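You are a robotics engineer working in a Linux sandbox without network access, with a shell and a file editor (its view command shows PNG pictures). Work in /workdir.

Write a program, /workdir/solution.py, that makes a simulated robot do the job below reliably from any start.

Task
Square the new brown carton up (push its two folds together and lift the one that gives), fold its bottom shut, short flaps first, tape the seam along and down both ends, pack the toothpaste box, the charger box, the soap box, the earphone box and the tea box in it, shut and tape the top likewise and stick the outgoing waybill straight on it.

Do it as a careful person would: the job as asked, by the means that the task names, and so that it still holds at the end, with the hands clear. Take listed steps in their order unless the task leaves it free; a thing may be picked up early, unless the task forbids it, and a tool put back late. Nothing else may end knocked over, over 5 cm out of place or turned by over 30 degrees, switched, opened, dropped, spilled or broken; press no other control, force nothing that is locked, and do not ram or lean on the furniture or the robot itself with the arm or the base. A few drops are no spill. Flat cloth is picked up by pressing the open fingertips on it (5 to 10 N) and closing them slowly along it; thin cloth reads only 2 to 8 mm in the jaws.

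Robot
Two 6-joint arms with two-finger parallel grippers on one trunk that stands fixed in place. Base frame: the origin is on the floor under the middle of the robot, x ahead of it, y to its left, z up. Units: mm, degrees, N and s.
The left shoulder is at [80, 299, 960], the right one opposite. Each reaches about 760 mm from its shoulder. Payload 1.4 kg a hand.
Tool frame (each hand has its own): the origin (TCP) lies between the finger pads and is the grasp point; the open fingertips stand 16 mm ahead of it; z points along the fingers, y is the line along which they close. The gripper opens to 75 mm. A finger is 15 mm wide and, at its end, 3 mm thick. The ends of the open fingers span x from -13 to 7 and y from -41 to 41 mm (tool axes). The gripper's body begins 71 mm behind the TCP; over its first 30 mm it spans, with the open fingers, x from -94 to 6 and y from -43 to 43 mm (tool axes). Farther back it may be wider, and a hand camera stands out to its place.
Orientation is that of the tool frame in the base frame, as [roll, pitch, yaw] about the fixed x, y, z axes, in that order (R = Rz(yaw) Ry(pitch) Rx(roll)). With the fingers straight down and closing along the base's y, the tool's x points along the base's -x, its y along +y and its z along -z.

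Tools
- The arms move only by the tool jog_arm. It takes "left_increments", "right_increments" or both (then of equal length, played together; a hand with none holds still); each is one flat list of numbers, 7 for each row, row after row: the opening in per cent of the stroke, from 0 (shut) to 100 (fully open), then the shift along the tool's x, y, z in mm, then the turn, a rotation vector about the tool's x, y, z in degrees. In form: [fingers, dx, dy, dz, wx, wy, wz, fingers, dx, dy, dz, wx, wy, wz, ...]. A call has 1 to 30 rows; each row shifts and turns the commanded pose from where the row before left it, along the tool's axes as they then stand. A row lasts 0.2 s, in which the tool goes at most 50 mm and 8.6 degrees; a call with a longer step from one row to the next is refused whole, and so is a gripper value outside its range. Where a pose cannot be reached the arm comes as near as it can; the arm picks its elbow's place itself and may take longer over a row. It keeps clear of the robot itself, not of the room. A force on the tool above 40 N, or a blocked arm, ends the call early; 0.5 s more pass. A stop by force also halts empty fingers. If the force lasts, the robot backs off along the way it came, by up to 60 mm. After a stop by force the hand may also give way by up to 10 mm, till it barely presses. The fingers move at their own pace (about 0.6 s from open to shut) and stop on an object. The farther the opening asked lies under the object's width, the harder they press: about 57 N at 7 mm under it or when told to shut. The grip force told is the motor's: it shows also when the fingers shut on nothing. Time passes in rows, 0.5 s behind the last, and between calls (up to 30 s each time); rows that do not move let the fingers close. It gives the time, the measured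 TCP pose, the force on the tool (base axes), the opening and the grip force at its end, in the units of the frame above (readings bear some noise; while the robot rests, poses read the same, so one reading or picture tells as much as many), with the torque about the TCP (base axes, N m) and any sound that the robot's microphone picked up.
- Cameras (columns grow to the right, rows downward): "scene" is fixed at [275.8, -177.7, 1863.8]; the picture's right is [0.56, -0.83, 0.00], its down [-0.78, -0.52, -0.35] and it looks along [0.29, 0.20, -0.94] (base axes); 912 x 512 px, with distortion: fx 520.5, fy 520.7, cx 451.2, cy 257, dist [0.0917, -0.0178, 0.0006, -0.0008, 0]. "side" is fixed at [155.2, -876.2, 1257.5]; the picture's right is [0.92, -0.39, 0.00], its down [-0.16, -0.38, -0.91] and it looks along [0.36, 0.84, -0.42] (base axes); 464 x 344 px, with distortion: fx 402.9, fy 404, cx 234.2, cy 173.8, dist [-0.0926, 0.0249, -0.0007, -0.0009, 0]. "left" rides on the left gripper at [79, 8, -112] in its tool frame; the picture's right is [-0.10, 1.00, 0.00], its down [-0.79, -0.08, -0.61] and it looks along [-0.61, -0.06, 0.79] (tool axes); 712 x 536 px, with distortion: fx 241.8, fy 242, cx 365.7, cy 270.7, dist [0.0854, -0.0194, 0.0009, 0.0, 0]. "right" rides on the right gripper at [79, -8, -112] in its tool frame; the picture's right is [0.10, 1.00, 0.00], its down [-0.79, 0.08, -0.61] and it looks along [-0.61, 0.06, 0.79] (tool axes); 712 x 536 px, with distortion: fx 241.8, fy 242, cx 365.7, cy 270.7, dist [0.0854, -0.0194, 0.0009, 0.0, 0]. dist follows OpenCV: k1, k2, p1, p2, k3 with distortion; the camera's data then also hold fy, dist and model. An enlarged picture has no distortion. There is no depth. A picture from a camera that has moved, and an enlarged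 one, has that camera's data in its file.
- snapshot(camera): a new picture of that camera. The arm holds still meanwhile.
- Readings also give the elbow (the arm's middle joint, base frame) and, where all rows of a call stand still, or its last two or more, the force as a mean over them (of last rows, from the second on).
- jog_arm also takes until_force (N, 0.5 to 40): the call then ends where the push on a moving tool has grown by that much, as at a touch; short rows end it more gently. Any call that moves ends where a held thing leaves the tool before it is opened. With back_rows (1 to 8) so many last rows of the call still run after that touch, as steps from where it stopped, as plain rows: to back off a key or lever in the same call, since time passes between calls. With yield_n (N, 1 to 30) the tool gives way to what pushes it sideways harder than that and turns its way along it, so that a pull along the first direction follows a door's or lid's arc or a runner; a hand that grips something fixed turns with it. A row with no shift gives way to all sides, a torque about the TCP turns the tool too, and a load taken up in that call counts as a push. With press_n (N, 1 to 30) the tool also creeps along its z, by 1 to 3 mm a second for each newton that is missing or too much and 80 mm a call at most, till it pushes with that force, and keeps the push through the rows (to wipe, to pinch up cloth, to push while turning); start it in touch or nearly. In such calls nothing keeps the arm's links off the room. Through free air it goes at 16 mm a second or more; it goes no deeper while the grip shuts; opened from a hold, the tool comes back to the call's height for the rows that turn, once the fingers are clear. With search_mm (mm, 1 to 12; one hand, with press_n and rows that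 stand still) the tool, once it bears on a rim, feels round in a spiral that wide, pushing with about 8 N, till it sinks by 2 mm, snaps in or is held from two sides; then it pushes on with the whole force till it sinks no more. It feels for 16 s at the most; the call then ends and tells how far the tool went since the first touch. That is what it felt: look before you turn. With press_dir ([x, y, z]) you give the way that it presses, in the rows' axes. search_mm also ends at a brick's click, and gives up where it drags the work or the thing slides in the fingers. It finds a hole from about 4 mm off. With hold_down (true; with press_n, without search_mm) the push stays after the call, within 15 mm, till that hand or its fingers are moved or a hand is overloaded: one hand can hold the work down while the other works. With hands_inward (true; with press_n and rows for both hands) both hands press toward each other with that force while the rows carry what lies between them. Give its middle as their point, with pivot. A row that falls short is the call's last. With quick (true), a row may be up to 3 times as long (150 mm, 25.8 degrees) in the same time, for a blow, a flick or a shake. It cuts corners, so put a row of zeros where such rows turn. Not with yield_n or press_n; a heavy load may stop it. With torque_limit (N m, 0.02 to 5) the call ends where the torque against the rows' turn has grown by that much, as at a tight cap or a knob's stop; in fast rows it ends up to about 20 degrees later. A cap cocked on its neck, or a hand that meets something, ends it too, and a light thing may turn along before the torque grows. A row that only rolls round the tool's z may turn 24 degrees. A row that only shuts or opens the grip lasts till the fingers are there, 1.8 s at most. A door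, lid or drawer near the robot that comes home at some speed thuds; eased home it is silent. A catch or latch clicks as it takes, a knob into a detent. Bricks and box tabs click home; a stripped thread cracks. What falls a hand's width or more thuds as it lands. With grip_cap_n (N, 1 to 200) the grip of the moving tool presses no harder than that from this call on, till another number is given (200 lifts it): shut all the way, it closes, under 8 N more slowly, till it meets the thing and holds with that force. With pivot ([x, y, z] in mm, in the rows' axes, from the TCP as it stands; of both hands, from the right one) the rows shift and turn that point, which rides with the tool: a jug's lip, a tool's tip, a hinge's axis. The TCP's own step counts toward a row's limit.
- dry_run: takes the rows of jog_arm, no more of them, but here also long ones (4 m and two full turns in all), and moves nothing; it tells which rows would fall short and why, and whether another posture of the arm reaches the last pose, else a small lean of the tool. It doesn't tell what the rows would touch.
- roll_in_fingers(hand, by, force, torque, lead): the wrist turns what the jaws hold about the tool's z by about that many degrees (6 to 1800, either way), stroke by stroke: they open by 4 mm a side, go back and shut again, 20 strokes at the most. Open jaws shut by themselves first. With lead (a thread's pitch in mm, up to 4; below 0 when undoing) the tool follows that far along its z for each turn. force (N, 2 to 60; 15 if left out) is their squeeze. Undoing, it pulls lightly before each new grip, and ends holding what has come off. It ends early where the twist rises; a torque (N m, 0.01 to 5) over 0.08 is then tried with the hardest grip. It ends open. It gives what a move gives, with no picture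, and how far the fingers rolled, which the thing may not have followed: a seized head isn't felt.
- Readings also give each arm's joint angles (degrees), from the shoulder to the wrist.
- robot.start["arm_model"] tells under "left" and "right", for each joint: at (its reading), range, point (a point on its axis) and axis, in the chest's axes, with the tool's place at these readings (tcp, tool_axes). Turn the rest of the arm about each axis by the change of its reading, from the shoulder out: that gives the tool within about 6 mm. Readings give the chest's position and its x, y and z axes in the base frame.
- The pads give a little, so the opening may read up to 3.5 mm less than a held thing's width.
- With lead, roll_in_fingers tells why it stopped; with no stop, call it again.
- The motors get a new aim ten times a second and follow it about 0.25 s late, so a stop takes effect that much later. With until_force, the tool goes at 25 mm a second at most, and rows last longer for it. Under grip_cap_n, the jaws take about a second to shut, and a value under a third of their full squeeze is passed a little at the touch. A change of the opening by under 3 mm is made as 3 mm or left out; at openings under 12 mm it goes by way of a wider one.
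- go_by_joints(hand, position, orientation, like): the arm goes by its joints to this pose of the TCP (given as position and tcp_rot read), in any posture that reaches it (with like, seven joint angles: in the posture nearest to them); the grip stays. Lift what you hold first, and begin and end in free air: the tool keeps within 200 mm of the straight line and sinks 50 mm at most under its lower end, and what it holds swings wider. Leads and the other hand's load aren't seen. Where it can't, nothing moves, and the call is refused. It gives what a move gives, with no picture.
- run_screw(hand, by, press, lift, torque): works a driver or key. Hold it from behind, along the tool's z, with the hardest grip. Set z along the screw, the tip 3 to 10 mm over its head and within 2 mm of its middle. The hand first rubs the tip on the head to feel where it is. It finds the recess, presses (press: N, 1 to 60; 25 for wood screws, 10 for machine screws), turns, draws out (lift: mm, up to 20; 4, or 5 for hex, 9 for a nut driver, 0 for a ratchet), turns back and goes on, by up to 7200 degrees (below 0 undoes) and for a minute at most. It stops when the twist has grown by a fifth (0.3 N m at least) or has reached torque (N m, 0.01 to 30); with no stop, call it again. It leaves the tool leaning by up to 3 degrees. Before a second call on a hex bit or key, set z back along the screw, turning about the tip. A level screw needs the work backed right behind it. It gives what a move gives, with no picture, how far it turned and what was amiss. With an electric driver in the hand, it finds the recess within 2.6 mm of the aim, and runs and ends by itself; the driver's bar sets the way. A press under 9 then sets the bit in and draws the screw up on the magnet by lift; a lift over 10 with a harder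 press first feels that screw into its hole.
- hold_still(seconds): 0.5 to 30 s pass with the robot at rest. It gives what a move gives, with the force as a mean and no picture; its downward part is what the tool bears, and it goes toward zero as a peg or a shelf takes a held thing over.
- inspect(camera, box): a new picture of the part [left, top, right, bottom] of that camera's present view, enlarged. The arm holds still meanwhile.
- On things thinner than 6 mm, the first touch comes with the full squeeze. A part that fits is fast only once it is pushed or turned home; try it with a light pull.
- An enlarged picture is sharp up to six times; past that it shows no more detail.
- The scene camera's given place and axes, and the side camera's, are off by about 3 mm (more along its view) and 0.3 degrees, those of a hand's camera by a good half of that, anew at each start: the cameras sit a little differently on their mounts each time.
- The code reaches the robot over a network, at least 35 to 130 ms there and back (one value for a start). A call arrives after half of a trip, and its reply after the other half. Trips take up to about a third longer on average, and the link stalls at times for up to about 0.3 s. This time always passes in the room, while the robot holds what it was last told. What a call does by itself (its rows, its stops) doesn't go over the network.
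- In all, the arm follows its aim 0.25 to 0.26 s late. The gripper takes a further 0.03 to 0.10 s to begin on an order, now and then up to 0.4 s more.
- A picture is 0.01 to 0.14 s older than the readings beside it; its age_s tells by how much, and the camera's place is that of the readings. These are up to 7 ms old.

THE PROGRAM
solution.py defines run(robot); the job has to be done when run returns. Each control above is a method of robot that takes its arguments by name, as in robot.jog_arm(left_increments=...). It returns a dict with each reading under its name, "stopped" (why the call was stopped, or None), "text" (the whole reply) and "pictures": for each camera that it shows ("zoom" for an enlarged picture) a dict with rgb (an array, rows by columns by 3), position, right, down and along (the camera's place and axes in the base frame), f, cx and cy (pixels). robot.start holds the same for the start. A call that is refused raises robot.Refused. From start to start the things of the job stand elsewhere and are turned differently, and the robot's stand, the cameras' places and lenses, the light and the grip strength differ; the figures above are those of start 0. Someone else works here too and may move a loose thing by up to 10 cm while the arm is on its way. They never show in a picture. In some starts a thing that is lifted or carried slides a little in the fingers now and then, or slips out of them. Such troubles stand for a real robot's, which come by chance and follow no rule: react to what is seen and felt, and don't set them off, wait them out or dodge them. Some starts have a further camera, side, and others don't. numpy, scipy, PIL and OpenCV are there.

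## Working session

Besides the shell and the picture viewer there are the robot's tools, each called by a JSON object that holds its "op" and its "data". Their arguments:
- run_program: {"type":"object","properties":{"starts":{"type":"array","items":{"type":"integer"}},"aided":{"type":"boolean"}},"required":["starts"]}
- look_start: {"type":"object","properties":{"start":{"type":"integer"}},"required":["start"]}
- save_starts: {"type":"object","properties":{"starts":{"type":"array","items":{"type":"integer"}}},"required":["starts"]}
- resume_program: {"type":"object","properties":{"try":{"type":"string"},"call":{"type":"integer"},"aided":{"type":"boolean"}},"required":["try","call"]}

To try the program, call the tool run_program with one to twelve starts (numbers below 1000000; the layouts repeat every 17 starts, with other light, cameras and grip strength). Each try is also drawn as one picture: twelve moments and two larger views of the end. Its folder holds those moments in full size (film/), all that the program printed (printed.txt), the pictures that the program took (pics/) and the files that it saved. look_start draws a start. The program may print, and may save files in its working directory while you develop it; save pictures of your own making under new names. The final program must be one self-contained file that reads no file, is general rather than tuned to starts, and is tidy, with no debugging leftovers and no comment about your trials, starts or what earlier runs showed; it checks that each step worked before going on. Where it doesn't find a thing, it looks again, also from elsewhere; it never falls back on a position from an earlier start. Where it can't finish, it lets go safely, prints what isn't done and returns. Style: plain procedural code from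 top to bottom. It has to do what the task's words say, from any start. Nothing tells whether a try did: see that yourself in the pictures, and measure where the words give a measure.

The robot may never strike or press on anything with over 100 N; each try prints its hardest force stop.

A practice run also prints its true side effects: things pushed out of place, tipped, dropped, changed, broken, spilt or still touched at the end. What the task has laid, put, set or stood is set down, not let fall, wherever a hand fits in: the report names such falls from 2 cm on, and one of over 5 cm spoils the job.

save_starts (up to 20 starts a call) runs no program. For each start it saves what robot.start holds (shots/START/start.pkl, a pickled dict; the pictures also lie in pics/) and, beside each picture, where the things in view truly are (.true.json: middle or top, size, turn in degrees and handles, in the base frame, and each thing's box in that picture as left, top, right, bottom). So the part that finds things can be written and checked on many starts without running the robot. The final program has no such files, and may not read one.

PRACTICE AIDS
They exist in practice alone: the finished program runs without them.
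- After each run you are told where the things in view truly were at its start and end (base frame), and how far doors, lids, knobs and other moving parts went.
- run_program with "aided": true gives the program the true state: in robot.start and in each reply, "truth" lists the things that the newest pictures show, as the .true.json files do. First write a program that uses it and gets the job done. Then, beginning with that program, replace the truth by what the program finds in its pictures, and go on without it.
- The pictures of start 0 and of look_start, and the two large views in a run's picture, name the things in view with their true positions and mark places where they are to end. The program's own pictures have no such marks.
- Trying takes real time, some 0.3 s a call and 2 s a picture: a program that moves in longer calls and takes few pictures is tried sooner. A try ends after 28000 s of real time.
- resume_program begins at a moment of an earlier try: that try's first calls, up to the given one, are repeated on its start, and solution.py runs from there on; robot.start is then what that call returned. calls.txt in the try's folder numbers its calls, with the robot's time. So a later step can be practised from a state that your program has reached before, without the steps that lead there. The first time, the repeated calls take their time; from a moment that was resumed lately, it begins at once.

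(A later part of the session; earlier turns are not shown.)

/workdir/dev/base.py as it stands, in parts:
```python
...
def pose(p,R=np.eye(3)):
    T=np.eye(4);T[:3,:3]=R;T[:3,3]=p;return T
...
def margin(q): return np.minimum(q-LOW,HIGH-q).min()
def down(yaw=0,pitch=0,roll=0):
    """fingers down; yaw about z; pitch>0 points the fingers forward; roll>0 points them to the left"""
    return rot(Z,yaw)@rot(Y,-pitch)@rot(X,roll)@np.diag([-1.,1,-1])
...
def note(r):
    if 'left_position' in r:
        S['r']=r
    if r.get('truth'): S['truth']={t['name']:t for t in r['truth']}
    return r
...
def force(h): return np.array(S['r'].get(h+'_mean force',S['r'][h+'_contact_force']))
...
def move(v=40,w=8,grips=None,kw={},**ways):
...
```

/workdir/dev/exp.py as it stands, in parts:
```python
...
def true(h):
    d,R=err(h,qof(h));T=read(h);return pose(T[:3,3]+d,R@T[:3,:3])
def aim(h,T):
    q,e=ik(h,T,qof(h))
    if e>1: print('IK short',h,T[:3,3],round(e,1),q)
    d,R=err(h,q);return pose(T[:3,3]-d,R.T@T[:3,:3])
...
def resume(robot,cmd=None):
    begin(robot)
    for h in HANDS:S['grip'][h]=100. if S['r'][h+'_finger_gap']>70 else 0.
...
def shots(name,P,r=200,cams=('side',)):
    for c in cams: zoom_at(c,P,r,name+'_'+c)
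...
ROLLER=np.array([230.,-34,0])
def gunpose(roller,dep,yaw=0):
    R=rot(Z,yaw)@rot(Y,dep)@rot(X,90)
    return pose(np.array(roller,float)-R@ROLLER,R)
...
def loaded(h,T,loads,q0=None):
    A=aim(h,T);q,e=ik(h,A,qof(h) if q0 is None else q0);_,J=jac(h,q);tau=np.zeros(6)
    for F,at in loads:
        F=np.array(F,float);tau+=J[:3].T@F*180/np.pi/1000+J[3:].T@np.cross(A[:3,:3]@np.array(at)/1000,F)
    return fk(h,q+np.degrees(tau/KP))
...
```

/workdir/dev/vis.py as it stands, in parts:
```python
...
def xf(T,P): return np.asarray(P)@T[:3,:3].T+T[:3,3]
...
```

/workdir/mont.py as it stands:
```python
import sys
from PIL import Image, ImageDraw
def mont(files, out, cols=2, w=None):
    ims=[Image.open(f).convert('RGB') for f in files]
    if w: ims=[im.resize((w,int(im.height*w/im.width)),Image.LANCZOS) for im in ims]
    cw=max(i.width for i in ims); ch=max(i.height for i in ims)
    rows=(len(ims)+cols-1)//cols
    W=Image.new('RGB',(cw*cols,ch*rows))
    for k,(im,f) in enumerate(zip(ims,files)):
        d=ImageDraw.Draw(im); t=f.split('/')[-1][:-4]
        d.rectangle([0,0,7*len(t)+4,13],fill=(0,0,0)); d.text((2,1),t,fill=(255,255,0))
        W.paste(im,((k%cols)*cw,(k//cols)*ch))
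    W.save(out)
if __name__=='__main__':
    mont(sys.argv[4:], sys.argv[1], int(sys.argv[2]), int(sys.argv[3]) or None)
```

View /workdir/view/m.png

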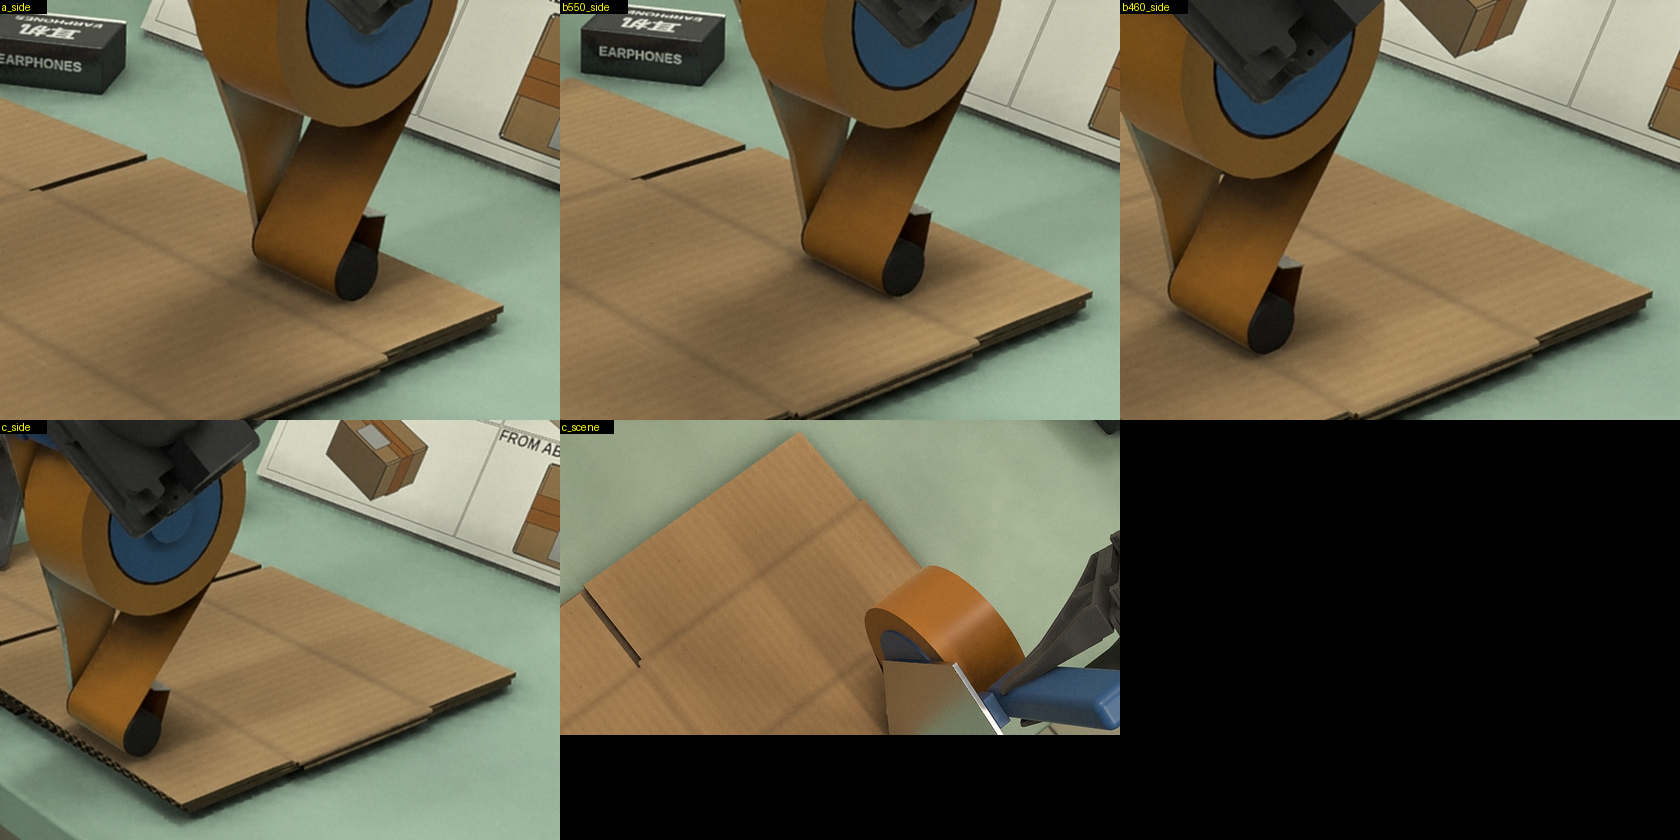

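```bash
cd /workdir; ls runs/006_start16/*.png runs/004_start16/*.png runs/003_start16/*.png; python mont.py view/m.png 3 560 $(ls runs/006_start16/*.png | grep -v film | head -9)
```

```text
runs/003_start16/film.png
runs/004_start16/film.png
runs/004_start16/left00.png
runs/004_start16/left01.png
runs/004_start16/left02.png
runs/004_start16/left03.png
runs/004_start16/left04.png
runs/004_start16/left05.png
runs/004_start16/left06.png
runs/004_start16/left07.png
runs/004_start16/left08.png
runs/004_start16/left09.png
runs/004_start16/left10.png
runs/004_start16/left11.png
runs/004_start16/left12.png
runs/004_start16/left13.png
runs/004_start16/left14.png
runs/004_start16/left15.png
runs/004_start16/left16.png
runs/004_start16/left17.png
runs/004_start16/left18.png
runs/004_start16/left19.png
runs/004_start16/left20.png
runs/004_start16/left21.png
runs/004_start16/scene.png
runs/006_start16/carton.png
runs/006_start16/cartonl.png
runs/006_start16/cartonr.png
runs/006_start16/cs.png
runs/006_start16/feeder.png
runs/006_start16/film.png
runs/006_start16/g0.png
runs/006_start16/g1.png
runs/006_start16/g2.png
runs/006_start16/g3.png
runs/006_start16/gun.png
runs/006_start16/gunh.png
runs/006_start16/h0.png
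runs/006_start16/h1.png
runs/006_start16/h2.png
runs/006_start16/h3.png
runs/006_start16/h4.png
runs/006_start16/h5.png
runs/006_start16/hz0.png
runs/006_start16/hz1.png
runs/006_start16/hz2.png
runs/006_start16/hz3.png
runs/006_start16/scene.png
runs/006_start16/side.png
```

View /workdir/view/m.png

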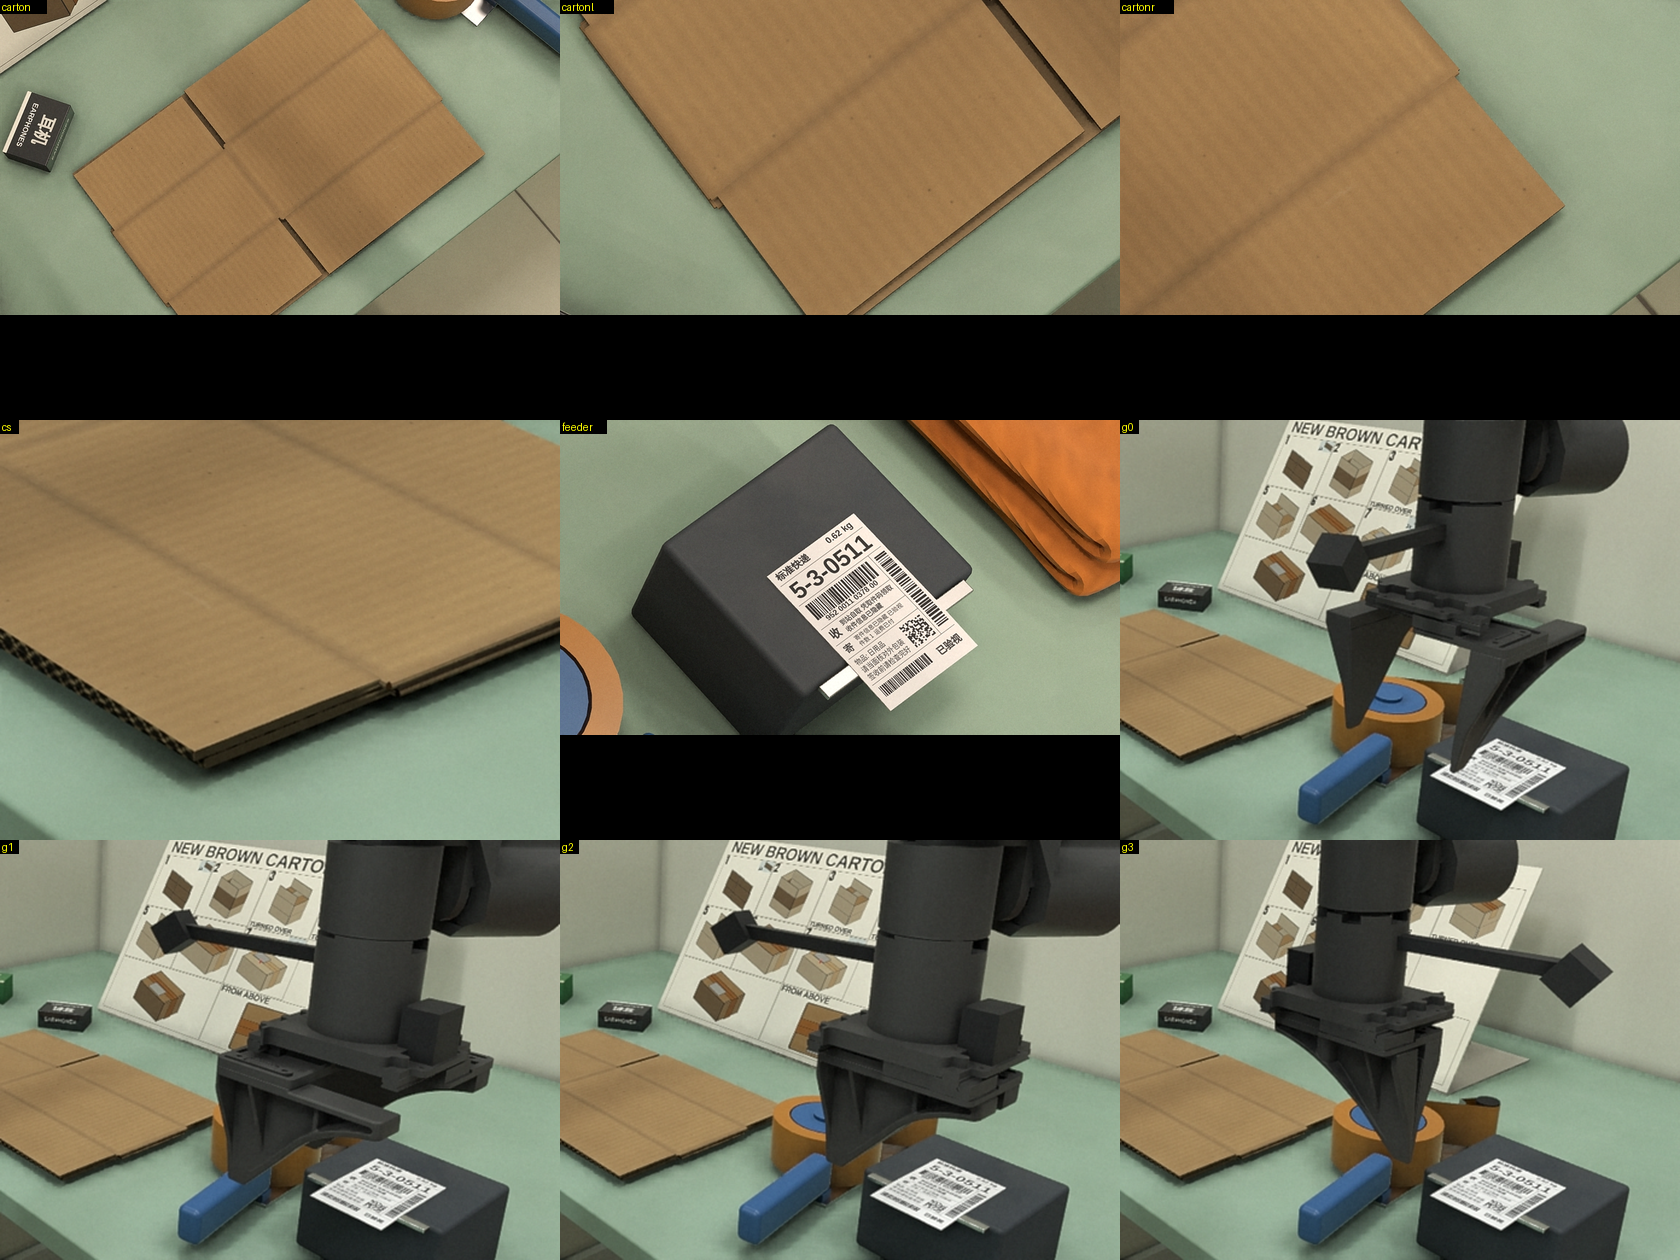

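```bash
cd /workdir; R=runs/006_start16; python mont.py view/m.png 3 560 $R/gunh.png $R/hz0.png $R/hz1.png $R/hz2.png $R/hz3.png $R/gun.png
```

```text
(no output)
```

View /workdir/view/m.png

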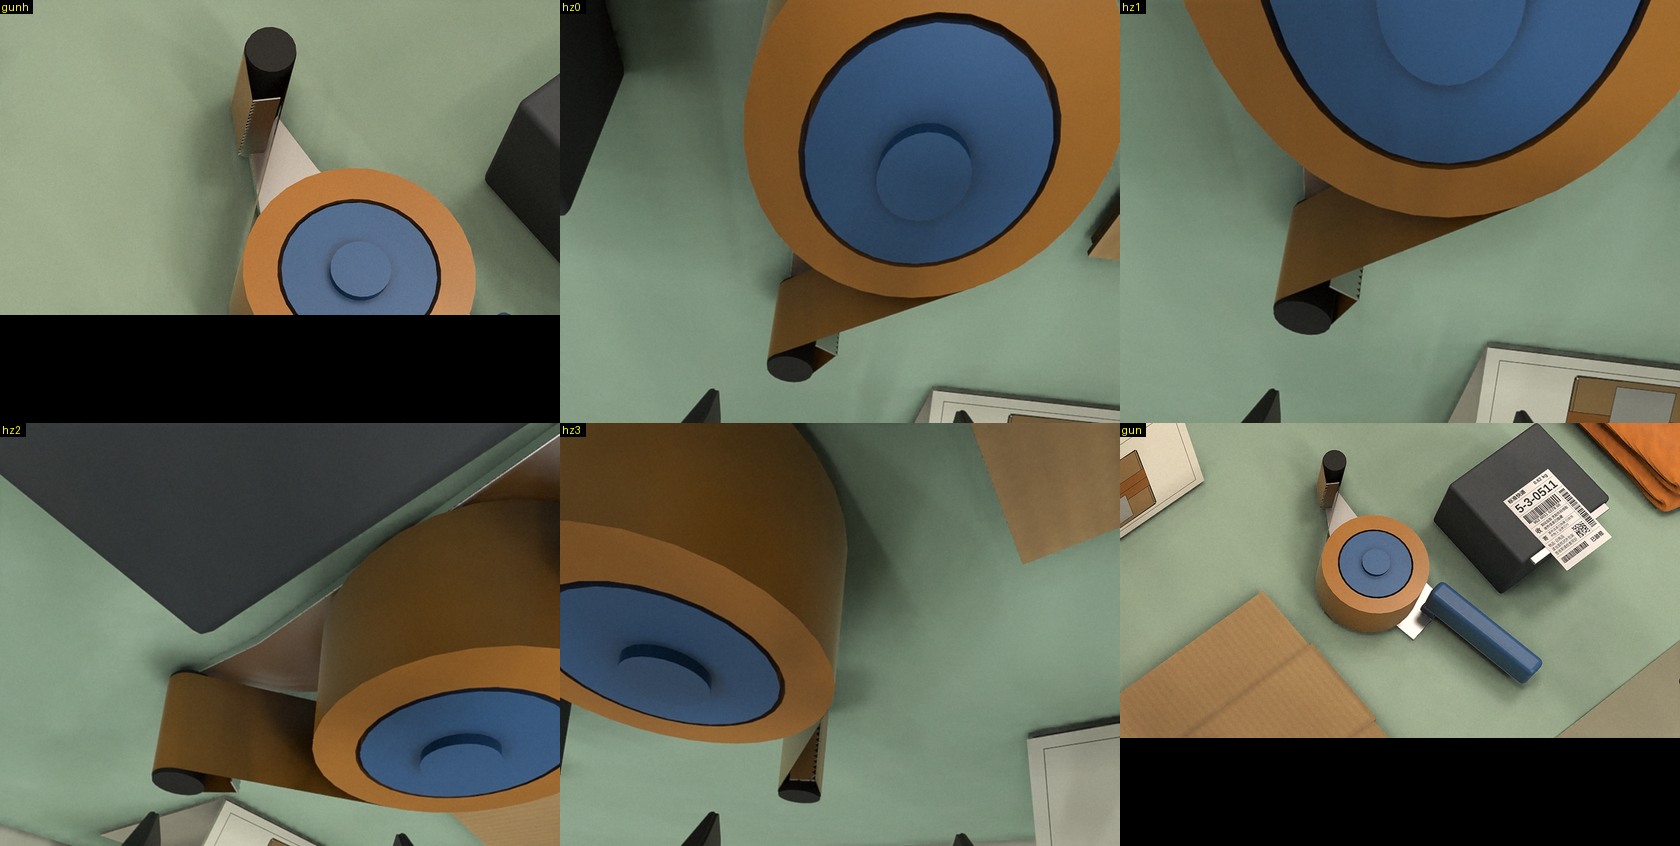

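```bash
cd /workdir; cat >> dev/exp.py <<'E'
def gunpose2(roller,dep,yaw=0):
    R=rot(Z,yaw)@rot(Y,dep)@rot(X,-90)
    return pose(np.array(roller,float)-R@ROLLER,R)
E
cat > an8.py <<'E'
import sys; sys.path.insert(0,'dev')
from exp import *
H=pose([37,0,-3],down(0,40))
for yaw in (0,20,40,60):
  for p in ((450,-100),(500,-60),(560,-20)):
    for dep in (55,):
        T=gunpose2([*p,775],dep,yaw)@H
        q,e=min((ik('right',T,q0) for q0 in ([0,10,90,60,90,90],[0,10,90,60,90,-90],[-30,30,70,30,120,-90],[-30,30,70,30,50,90])),key=lambda r:r[1]-margin(r[0])*0.01)
        print(yaw,p,dep,q,round(e))
E
python an8.py
```

```text
0 (450, -100) 55 [ 59.3  51.5  74.2  88.  135.1   4. ] 37
0 (500, -60) 55 [ 56.7  74.8  21.5  88.  137.2  -0.4] 150
0 (560, -20) 55 [ 54.1  80.9  10.8  88.  140.5  -9.9] 70
20 (450, -100) 55 [ 59.2  29.3 110.1  61.1 145.8 -23.1] 0
20 (500, -60) 55 [ 55.9  39.2  92.9  63.8 146.8 -28.8] 0
20 (560, -20) 55 [ 52.4  52.4  68.6  69.7 147.6 -34.9] 0
40 (450, -100) 55 [ 52.6   6.5 142.5  10.9 145.9 -71.4] 0
40 (500, -60) 55 [ 49.8  17.5 128.7   9.8 144.8 -76. ] 0
40 (560, -20) 55 [ 46.8  29.3 111.3  11.8 143.6 -80.6] 0
60 (450, -100) 55 [  35.6   -4.6  162.   -28.5  123.1 -113.8] 0
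60 (500, -60) 55 [  36.3    8.7  147.8  -27.2  123.6 -113.3] 0
60 (560, -20) 55 [  35.8   21.   130.4  -22.4  123.2 -113.7] 0
```

```bash
cd /workdir; cat > solution.py <<'E'
import sys; sys.path.insert(0,'/workdir/dev')
from exp import *
H=pose([37,0,-3],down(0,40));COM=xf(inv(H),[115,10,-5]);RO=xf(inv(H),ROLLER)
U=rot(Z,40)@X
def gun(s,z,dep,F=(0,0,0),W=4.6): return loaded('right',gunpose2(np.array([470,-90,z])+s*U,dep,40)@H,[([0,0,W],COM),(F,RO)],[50,15,130,10,145,-75])
def tell(tag):
    G=true('right')@inv(H);print(tag,'roller',xf(G,ROLLER),'dep %.1f'%np.degrees(np.arcsin(-G[2,0])),'axis',G[:3,2].round(2)*100,'F',force('right'),S['r']['right_wrist_torque'],[l for l in S['r']['text'].split('\n') if 'ound' in l or 'hear' in l])
def run(robot):
    resume(robot);S['grip']['right']=0
    move(v=20,w=5,right=gun(0,860,55));tell('high')
    move(v=10,w=2,right=gun(0,800,57));tell('above')
    move(v=5,w=2,right=gun(0,774,57,[0,0,-10]));tell('press')
    shots('a',[470,-90,800],90,('side',))
    for s in (30,60,100):
        move(v=5,w=2,right=gun(s,774,57,U*2+[0,0,-10]));tell('s%d'%s)
        shots('b%d'%s,[500,-70,800],90,('side',))
    move(v=5,w=2,right=gun(120,810,65,U*2));tell('lift')
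    shots('c',[500,-70,800],120,('side','scene'))
    print([k for k in S['truth'] if 'carton' not in k])
E
```

```text
(no output)
```

{"op": "resume_program", "data": {"try": "013_start16", "call": 7, "aided": true}}

```text
start 16: the program ran to its end; ended at 35 s after 15 calls; force stops 0; side effects: send carton left is still touched; send gun is still touched; picture: runs/015_start16/film.png
truly, at the start (base frame, mm): new brown carton middle [500.0, 110.0, 752.0], turned -90.0 degrees; toothpaste box middle [378.0, 442.0, 767.0], turned -103.0 degrees; new brown carton inside top [455.0, 110.0, 828.0], turned -90.0 degrees; charger box middle [420.0, 312.0, 767.0], turned 28.0 degrees; soap box middle [568.0, 400.0, 765.0], turned 120.0 degrees; earphone box middle [683.0, 219.0, 764.0], turned 124.0 degrees; tea box middle [666.0, 398.0, 770.0], turned -55.0 degrees; outgoing waybill middle [490.0, -405.0, 825.0], turned -90.0 degrees; new brown carton back bottom flap middle [411.0, -40.0, 761.0], turned to 0.0 degrees (shut 90.0, open 0.0); new brown carton left bottom flap middle [415.0, 145.0, 758.0], turned to 0.0 degrees (shut 90.0, open 0.0); new brown carton right bottom flap middle [415.0, -75.0, 754.0], turned to -0.0 degrees (shut 90.0, open 0.0); new brown carton front bottom flap middle [411.0, 110.0, 752.0], turned to 0.0 degrees (shut 90.0, open 0.0); new brown carton left wall middle [500.0, 145.0, 758.0], turned to 2.0 degrees (shut 90.0, open 0.0); new brown carton back wall middle [500.0, -40.0, 761.0], turned to 178.0 degrees (shut 90.0, open 0.0); new brown carton right wall middle [500.0, -75.0, 754.0], turned to 2.0 degrees (shut 90.0, open 0.0); door lever middle [189.0, 572.0, 1021.0], turned to -0.0 degrees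 (shut 0.0, open 40.0)
truly, at the end (base frame, mm): new brown carton middle [501.0, 109.0, 752.0], turned -90.0 degrees; toothpaste box middle [378.0, 442.0, 767.0], turned -103.0 degrees; new brown carton inside top [456.0, 110.0, 828.0], turned -90.0 degrees; charger box middle [420.0, 312.0, 767.0], turned 28.0 degrees; soap box middle [568.0, 400.0, 765.0], turned 120.0 degrees; earphone box middle [683.0, 219.0, 764.0], turned 124.0 degrees; tea box middle [666.0, 398.0, 770.0], turned -55.0 degrees; outgoing waybill middle [490.0, -405.0, 825.0], turned -90.0 degrees; new brown carton left wall middle [501.0, 145.0, 758.0], turned to 2.0 degrees (shut 90.0, open 0.0); new brown carton left bottom flap middle [416.0, 145.0, 758.0], turned to 0.0 degrees (shut 90.0, open 0.0); blue tape gun middle [509.0, -68.0, 962.0], turned 38.0 degrees; new brown carton front bottom flap middle [412.0, 110.0, 752.0], turned to 0.1 degrees (shut 90.0, open 0.0); new brown carton left top flap middle [585.0, 145.0, 758.0], turned to 0.0 degrees (shut 90.0, open 0.0); new brown carton front top flap middle [589.0, 109.0, 752.0], turned to 0.0 degrees (shut 90.0, open 0.0); new brown carton back wall middle [500.0, -40.0, 761.0], turned to 178.0 degrees (shut 90.0, open 0.0); new brown carton back bottom flap middle [412.0, -40.0, 761.0], turned to 0.0 degrees (shut 90.0, open 0.0)
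truly, parts that move: new brown carton back bottom flap turns from 90 (shut) to 0 (open) degrees: 0 at the start, 0 to 0 on the way, 0 at the end; new brown carton left bottom flap turns from 90 (shut) to 0 (open) degrees: 0 at the start, 0 to 0 on the way, 0 at the end; new brown carton right bottom flap turns from 90 (shut) to 0 (open) degrees: -0 at the start, -0 to -0 on the way, 0 at the end; new brown carton front bottom flap turns from 90 (shut) to 0 (open) degrees: 0 at the start, 0 to 0.1 on the way, 0.1 at the end; new brown carton left wall turns from 90 (shut) to 0 (open) degrees: 2 at the start, 2 to 2 on the way, 2 at the end; new brown carton back wall turns from 90 (shut) to 0 (open) degrees: 178 at the start, 178 to 178 on the way, 178 at the end; new brown carton right wall turns from 90 (shut) to 0 (open) degrees: 2 at the start, 2 to 2 on the way, 2 at the end; door lever turns from 0 (shut) to 40 (open) degrees: -0 at the start, -0 to -0 on the way, -0 at the end
high roller [498.5 -84.4 897.8] dep 49.1 axis [-64.  76.  -7.] F [ 3.5  4.  -5.3] [-0.03, 0.24, 0.06] []
above roller [504.  -83.  844.6] dep 50.4 axis [-65.  76.  -7.] F [-1.7 -1.2 -1.2] [-0.14, 0.16, 0.01] []
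press roller [ 475.7 -100.9  776. ] dep 59.8 axis [-67.  74.  -4.] F [-4.7 -3.4  5.6] [0.71, -0.11, 0.25] []
s30 roller [501.8 -81.  776.8] dep 58.7 axis [-67.  75.  -4.] F [-3.7 -3.4  1.7] [0.31, -0.26, -0.03] []
s60 roller [523.2 -58.7 777.1] dep 58.8 axis [-67.  74.  -3.] F [-3.1 -2.9  1. ] [0.28, -0.24, -0.03] []
s100 roller [552.7 -32.3 776.8] dep 59.1 axis [-67.  74.  -3.] F [-4.2 -3.9  0. ] [0.26, -0.32, -0.07] []
lift roller [604.5   7.2 881.7] dep 54.2 axis [-65.  76.  -5.] F [-2.7 -4.5 -3.8] [0.02, 0.18, 0.01] []
['toothpaste box', 'charger box', 'soap box', 'earphone box', 'tea box', 'outgoing waybill', 'blue tape gun']
```

```bash
cd /workdir; R=runs/015_start16; python mont.py view/m.png 3 560 $R/a_side.png $R/b30_side.png $R/b60_side.png $R/b100_side.png $R/c_side.png $R/c_scene.png
```

```text
(no output)
```

View /workdir/view/m.png

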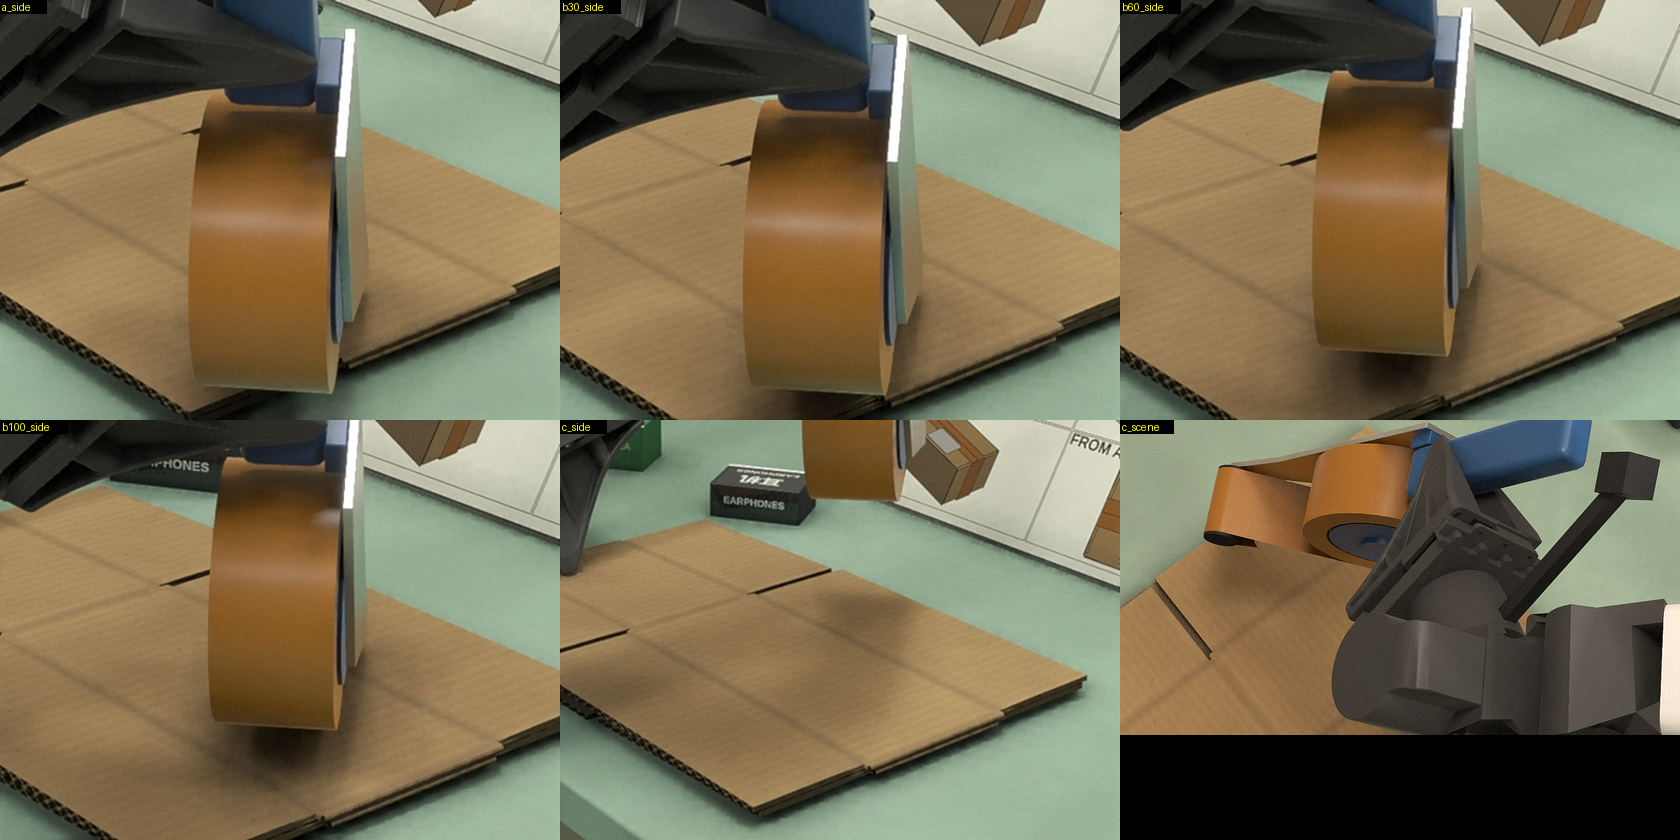

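```bash
cd /workdir; cat > solution.py <<'E'
import sys; sys.path.insert(0,'/workdir/dev')
from exp import *
H=pose([37,0,-3],down(0,40));COM=xf(inv(H),[115,10,-5]);RO=xf(inv(H),ROLLER)
def gun(roller,dep,F=(0,0,0),W=3.5,rock=0):
    G=gunpose(roller,dep);R=rot(X,rock)@G[:3,:3];G=pose(np.array(roller)-R@ROLLER,R)
    return loaded('right',G@H,[([0,0,W],COM),(F,RO)])
def tell(tag):
    G=true('right')@inv(H);print(tag,'roller',xf(G,ROLLER),'dep %.1f'%np.degrees(np.arcsin(-G[2,0])),'axis',G[:3,2].round(2)*100,'F',force('right'),S['r']['right_wrist_torque'],[l for l in S['r']['text'].split('\n') if 'ound' in l or 'hear' in l])
def run(robot):
    resume(robot);S['grip']['right']=0
    S['cmd']['right']=aim('right',gunpose([580,-80,830],55)@pose([42,0,-3],down(0,40)))
    move(v=10,w=2,right=gun([520,-80,800],75));tell('above')
    move(v=5,w=2,right=gun([520,-80,774],75,[0,0,-10]));tell('press')
    move(v=5,w=2,right=gun([520,-80,774],75,[0,0,-25]));tell('press')
    note(robot.hold_still(seconds=3))
    for rock in (6,-6,0):
        move(v=5,w=1,right=gun([520,-80,774],75,[0,0,-25],rock=rock));tell('rock%d'%rock)
        shots('r%d'%rock,[515,-80,790],60,('side',))
    for x in (490,450):
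        move(v=3,w=2,right=gun([x,-80,774],75,[-3,0,-25]));tell('x%d'%x)
        shots('b%d'%x,[490,-80,800],90,('side',))
    move(v=5,w=2,right=gun([450,-80,820],75,[0,0,0]));tell('lift')
    shots('c',[500,-80,800],120,('side',))
E
```

```text
(no output)
```

{"op": "resume_program", "data": {"try": "013_start16", "call": 11, "aided": true}}

```text
start 16: the program ran to its end; ended at 65 s after 19 calls; force stops 0; side effects: send gun is still touched; picture: runs/016_start16/film.png
truly, at the start (base frame, mm): new brown carton middle [500.0, 110.0, 752.0], turned -90.0 degrees; toothpaste box middle [378.0, 442.0, 767.0], turned -103.0 degrees; new brown carton inside top [455.0, 110.0, 828.0], turned -90.0 degrees; charger box middle [420.0, 312.0, 767.0], turned 28.0 degrees; soap box middle [568.0, 400.0, 765.0], turned 120.0 degrees; earphone box middle [683.0, 219.0, 764.0], turned 124.0 degrees; tea box middle [666.0, 398.0, 770.0], turned -55.0 degrees; outgoing waybill middle [490.0, -405.0, 825.0], turned -90.0 degrees; new brown carton back bottom flap middle [411.0, -40.0, 761.0], turned to 0.0 degrees (shut 90.0, open 0.0); new brown carton left bottom flap middle [415.0, 145.0, 758.0], turned to 0.0 degrees (shut 90.0, open 0.0); new brown carton right bottom flap middle [415.0, -75.0, 754.0], turned to -0.0 degrees (shut 90.0, open 0.0); new brown carton front bottom flap middle [411.0, 110.0, 752.0], turned to 0.0 degrees (shut 90.0, open 0.0); new brown carton left wall middle [500.0, 145.0, 758.0], turned to 2.0 degrees (shut 90.0, open 0.0); new brown carton back wall middle [500.0, -40.0, 761.0], turned to 178.0 degrees (shut 90.0, open 0.0); new brown carton right wall middle [500.0, -75.0, 754.0], turned to 2.0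 degrees (shut 90.0, open 0.0); door lever middle [189.0, 572.0, 1021.0], turned to -0.0 degrees (shut 0.0, open 40.0)
truly, at the end (base frame, mm): new brown carton middle [502.0, 109.0, 752.0], turned -91.0 degrees; toothpaste box middle [378.0, 442.0, 767.0], turned -103.0 degrees; new brown carton inside top [458.0, 110.0, 828.0], turned -91.0 degrees; charger box middle [420.0, 312.0, 767.0], turned 28.0 degrees; soap box middle [568.0, 400.0, 765.0], turned 120.0 degrees; earphone box middle [683.0, 219.0, 764.0], turned 124.0 degrees; tea box middle [666.0, 398.0, 770.0], turned -55.0 degrees; outgoing waybill middle [490.0, -405.0, 825.0], turned -90.0 degrees; new brown carton left wall middle [503.0, 144.0, 758.0], turned to 2.0 degrees (shut 90.0, open 0.0); new brown carton left bottom flap middle [418.0, 146.0, 758.0], turned to 0.0 degrees (shut 90.0, open 0.0); blue tape gun middle [457.0, -87.0, 945.0], turned -18.0 degrees; new brown carton front bottom flap middle [414.0, 110.0, 752.0], turned to 0.1 degrees (shut 90.0, open 0.0); new brown carton left top flap middle [588.0, 142.0, 758.0], turned to 0.0 degrees (shut 90.0, open 0.0); new brown carton front top flap middle [591.0, 107.0, 752.0], turned to 0.1 degrees (shut 90.0, open 0.0); new brown carton back wall middle [499.0, -41.0, 761.0], turned to 178.0 degrees (shut 90.0, open 0.0); new brown carton back bottom flap middle [411.0, -39.0, 761.0], turned to 0.4 degrees (shut 90.0, open 0.0)
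truly, parts that move: new brown carton back bottom flap turns from 90 (shut) to 0 (open) degrees: 0 at the start, 0 to 0.5 on the way, 0.4 at the end; new brown carton left bottom flap turns from 90 (shut) to 0 (open) degrees: 0 at the start, 0 to 0 on the way, 0 at the end; new brown carton right bottom flap turns from 90 (shut) to 0 (open) degrees: -0 at the start, -0 to 0.1 on the way, -0 at the end; new brown carton front bottom flap turns from 90 (shut) to 0 (open) degrees: 0 at the start, 0 to 0.1 on the way, 0.1 at the end; new brown carton left wall turns from 90 (shut) to 0 (open) degrees: 2 at the start, 2 to 2 on the way, 2 at the end; new brown carton back wall turns from 90 (shut) to 0 (open) degrees: 178 at the start, 178 to 178 on the way, 178 at the end; new brown carton right wall turns from 90 (shut) to 0 (open) degrees: 2 at the start, 2 to 2 on the way, 2 at the end; door lever turns from 0 (shut) to 40 (open) degrees: -0 at the start, -0 to -0 on the way, -0 at the end
above roller [516.2 -83.2 796.6] dep 75.0 axis [  -1. -100.    1.] F [-6.7  0.4 -5.4] [-0.04, 0.06, -0.04] []
press roller [517.2 -85.  779. ] dep 75.5 axis [  -1. -100.    2.] F [-0.7 -1.   9.5] [-0.22, 0.14, -0.04] []
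press roller [509.9 -88.6 769.6] dep 76.7 axis [  -1. -100.    3.] F [-2.4 -0.8 22.3] [-0.27, -0.12, -0.06] []
rock6 roller [512.3 -91.5 768.6] dep 76.7 axis [  -3. -100.   -5.] F [ 0.9  1.8 24.6] [-0.32, 0.16, -0.13] []
rock-6 roller [510.8 -84.  772.2] dep 75.9 axis [  -1. -100.    9.] F [-1.5 -2.8 21.4] [-0.47, -0.13, 0.02] []
rock0 roller [512.6 -88.3 771.3] dep 76.6 axis [  -2. -100.    3.] F [ 0.2  1.9 21.3] [-0.05, -0.11, -0.13] []
STOPPED stopped in row 19 (right hand): the arm was blocked; the commanded pose is now the measured one
x490 roller [503.9 -77.2 780.3] dep 72.3 axis [   1. -100.   -2.] F [-1.  -0.1  0.3] [0.09, -0.14, 0.13] []
x450 roller [443.7 -94.1 766. ] dep 76.8 axis [  -4. -100.    4.] F [ 4.4 -1.2 22.2] [-0.12, -0.87, 0.0] []
lift roller [434.6 -95.  805. ] dep 77.8 axis [  -2. -100.    6.] F [-3.  -0.7 -6.1] [-0.04, 0.15, -0.05] []
```

```bash
cd /workdir; R=runs/016_start16; python mont.py view/m.png 3 500 $R/r6_side.png $R/r-6_side.png $R/r0_side.png $R/b490_side.png $R/b450_side.png $R/c_side.png
```

```text
(no output)
```

View /workdir/view/m.png

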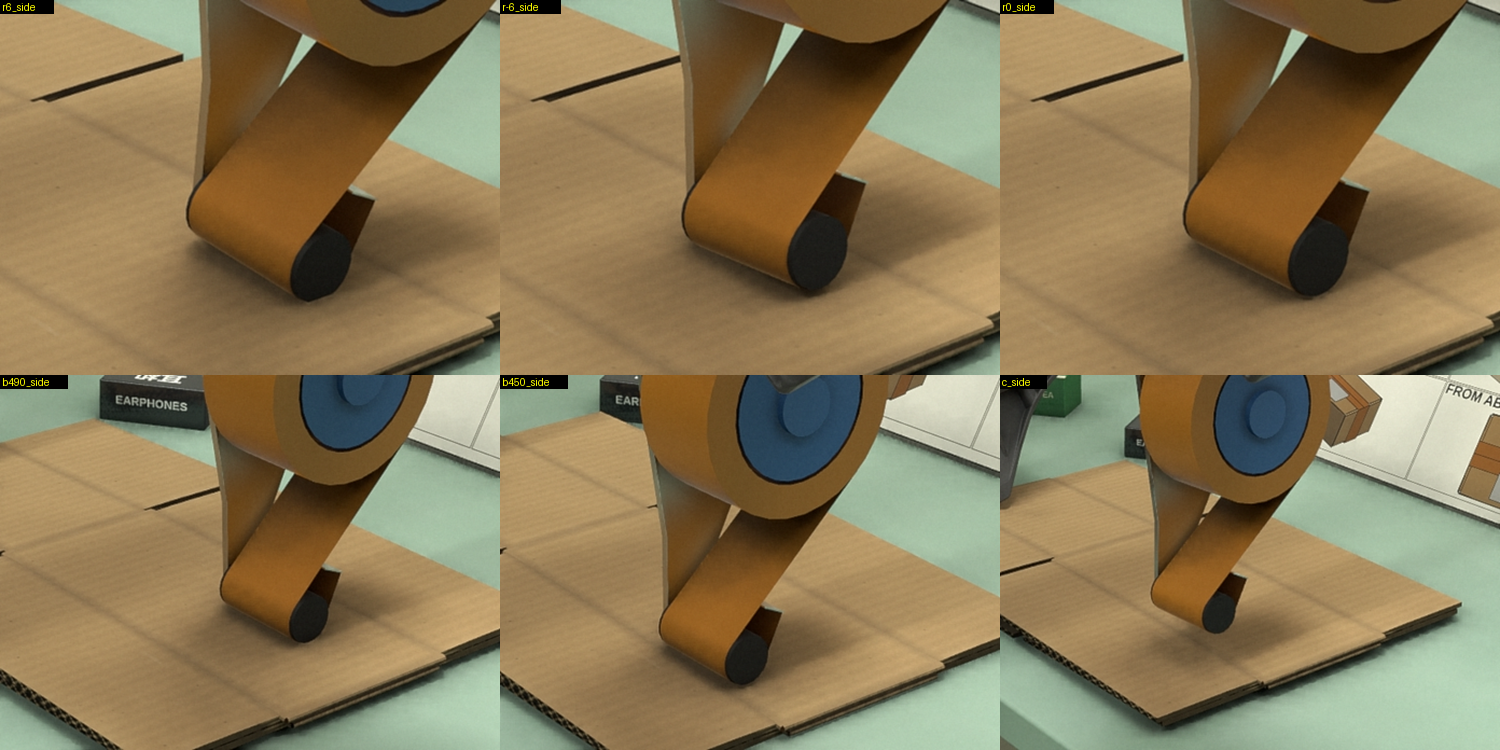

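```bash
cd /workdir; cat > solution.py <<'E'
import sys; sys.path.insert(0,'/workdir/dev')
from exp import *
H=pose([37,0,-3],down(0,40));COM=xf(inv(H),[115,10,-5]);RO=xf(inv(H),ROLLER)
YAW=28;U=rot(Z,YAW)@X
def gun(s,z,dep,F=(0,0,0),W=3.3): return loaded('right',gunpose2(np.array([412,-100,z])+s*U,dep,YAW)@H,[([0,0,W],COM),(F,RO)],[50,15,130,10,145,-60])
def tell(tag):
    G=true('right')@inv(H);print(tag,'roller',xf(G,ROLLER),'dep %.1f'%np.degrees(np.arcsin(-G[2,0])),'axis',G[:3,2].round(2)*100,'F',force('right'),S['r']['right_wrist_torque'],[l for l in S['r']['text'].split('\n') if 'ound' in l or 'hear' in l])
def run(robot):
    resume(robot);S['grip']['right']=0
    move(v=20,w=5,right=gun(0,860,48));tell('high')
    move(v=10,w=2,right=gun(0,800,48));tell('above')
    move(v=5,w=2,right=gun(0,774,48,[0,0,-10]));tell('press')
    move(v=5,w=1,right=gun(0,774,36,[0,0,-10]));tell('tilt')
    shots('a',[400,-100,800],120,('side',))
    move(v=5,w=1,right=gun(0,774,60,[0,0,-10]));tell('back')
    shots('a2',[400,-100,800],120,('side',))
    for s in (50,120):
        move(v=5,w=2,right=gun(s,774,60,U*2+[0,0,-10]));tell('s%d'%s)
        shots('b%d'%s,[450,-70,800],120,('side',))
    move(v=5,w=2,right=gun(140,830,70,U*2));tell('lift')
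    shots('c',[450,-70,800],120,('side','scene'))
    print([k for k in S['truth'] if 'carton' not in k])
E
```

```text
(no output)
```

{"op": "resume_program", "data": {"try": "013_start16", "call": 7, "aided": true}}

```text
start 16: the program ran to its end; ended at 43 s after 16 calls; force stops 0; side effects: send carton left is still touched; send gun is still touched; picture: runs/017_start16/film.png
truly, at the start (base frame, mm): new brown carton middle [500.0, 110.0, 752.0], turned -90.0 degrees; toothpaste box middle [378.0, 442.0, 767.0], turned -103.0 degrees; new brown carton inside top [455.0, 110.0, 828.0], turned -90.0 degrees; charger box middle [420.0, 312.0, 767.0], turned 28.0 degrees; soap box middle [568.0, 400.0, 765.0], turned 120.0 degrees; earphone box middle [683.0, 219.0, 764.0], turned 124.0 degrees; tea box middle [666.0, 398.0, 770.0], turned -55.0 degrees; outgoing waybill middle [490.0, -405.0, 825.0], turned -90.0 degrees; new brown carton back bottom flap middle [411.0, -40.0, 761.0], turned to 0.0 degrees (shut 90.0, open 0.0); new brown carton left bottom flap middle [415.0, 145.0, 758.0], turned to 0.0 degrees (shut 90.0, open 0.0); new brown carton right bottom flap middle [415.0, -75.0, 754.0], turned to -0.0 degrees (shut 90.0, open 0.0); new brown carton front bottom flap middle [411.0, 110.0, 752.0], turned to 0.0 degrees (shut 90.0, open 0.0); new brown carton left wall middle [500.0, 145.0, 758.0], turned to 2.0 degrees (shut 90.0, open 0.0); new brown carton back wall middle [500.0, -40.0, 761.0], turned to 178.0 degrees (shut 90.0, open 0.0); new brown carton right wall middle [500.0, -75.0, 754.0], turned to 2.0 degrees (shut 90.0, open 0.0); door lever middle [189.0, 572.0, 1021.0], turned to -0.0 degrees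 (shut 0.0, open 40.0)
truly, at the end (base frame, mm): new brown carton middle [508.0, 114.0, 752.0], turned -85.0 degrees; toothpaste box middle [378.0, 442.0, 767.0], turned -103.0 degrees; new brown carton inside top [464.0, 110.0, 828.0], turned -85.0 degrees; charger box middle [420.0, 312.0, 767.0], turned 28.0 degrees; soap box middle [568.0, 400.0, 765.0], turned 120.0 degrees; earphone box middle [683.0, 219.0, 764.0], turned 124.0 degrees; tea box middle [666.0, 398.0, 770.0], turned -55.0 degrees; outgoing waybill middle [490.0, -405.0, 825.0], turned -90.0 degrees; new brown carton left wall middle [505.0, 149.0, 758.0], turned to 2.0 degrees (shut 90.0, open 0.0); new brown carton left bottom flap middle [421.0, 142.0, 758.0], turned to 0.0 degrees (shut 90.0, open 0.0); blue tape gun middle [474.0, -60.0, 979.0], turned 35.0 degrees; new brown carton front bottom flap middle [420.0, 107.0, 752.0], turned to 0.1 degrees (shut 90.0, open 0.0); new brown carton left top flap middle [590.0, 156.0, 758.0], turned to 0.0 degrees (shut 90.0, open 0.0); new brown carton front top flap middle [597.0, 122.0, 752.0], turned to 0.0 degrees (shut 90.0, open 0.0); new brown carton back wall middle [521.0, -35.0, 761.0], turned to 178.0 degrees (shut 90.0, open 0.0); new brown carton back bottom flap middle [432.0, -43.0, 761.0], turned to 0.4 degrees (shut 90.0, open 0.0)
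truly, parts that move: new brown carton back bottom flap turns from 90 (shut) to 0 (open) degrees: 0 at the start, 0 to 0.4 on the way, 0.4 at the end; new brown carton left bottom flap turns from 90 (shut) to 0 (open) degrees: 0 at the start, 0 to 0 on the way, 0 at the end; new brown carton right bottom flap turns from 90 (shut) to 0 (open) degrees: -0 at the start, -0.1 to -0 on the way, -0 at the end; new brown carton front bottom flap turns from 90 (shut) to 0 (open) degrees: 0 at the start, 0 to 0.1 on the way, 0.1 at the end; new brown carton left wall turns from 90 (shut) to 0 (open) degrees: 2 at the start, 2 to 2 on the way, 2 at the end; new brown carton back wall turns from 90 (shut) to 0 (open) degrees: 178 at the start, 178 to 178 on the way, 178 at the end; new brown carton right wall turns from 90 (shut) to 0 (open) degrees: 2 at the start, 2 to 2 on the way, 2 at the end; door lever turns from 0 (shut) to 40 (open) degrees: -0 at the start, -0 to -0 on the way, -0 at the end
high roller [ 434.5 -101.3  883.9] dep 42.6 axis [-47.  88.  -3.] F [-0.6 -1.8 -5.5] [-0.06, 0.28, -0.02] []
above roller [440.7 -93.  826.8] dep 42.0 axis [-47.  88.  -2.] F [-0.3  0.1 -0.9] [-0.11, 0.24, 0.0] []
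press roller [ 426.3 -110.1  773.6] dep 48.8 axis [-46.  89.  -1.] F [-2.8 -1.4  5.2] [0.43, -0.54, 0.18] []
tilt roller [ 433.9 -117.8  782.5] dep 39.8 axis [-48.  87. -11.] F [-3.4  0.5 14.4] [0.73, 0.2, 0.25] []
back roller [ 429.7 -112.4  773.9] dep 59.7 axis [-46.  89.  -3.] F [-0.7 -1.8  0.4] [0.19, -0.77, -0.13] []
s50 roller [ 458.  -102.5  775.3] dep 63.8 axis [-48.  88.  -6.] F [-4.8 -4.2  3.6] [-0.21, -0.16, -0.11] []
s120 roller [525.1 -49.5 776. ] dep 61.7 axis [-48.  88.  -1.] F [-4.  -3.   0.5] [-0.03, -0.37, -0.03] []
lift roller [576.3 -12.6 885.8] dep 59.9 axis [-47.  88.  -1.] F [-6.5 -9.7 -6.5] [0.05, 0.02, -0.03] []
['toothpaste box', 'charger box', 'soap box', 'earphone box', 'tea box', 'outgoing waybill', 'blue tape gun']
```

```bash
cd /workdir; R=runs/017_start16; python mont.py view/m.png 3 500 $R/a_side.png $R/a2_side.png $R/b50_side.png $R/b120_side.png $R/c_side.png $R/c_scene.png
```

```text
(no output)
```

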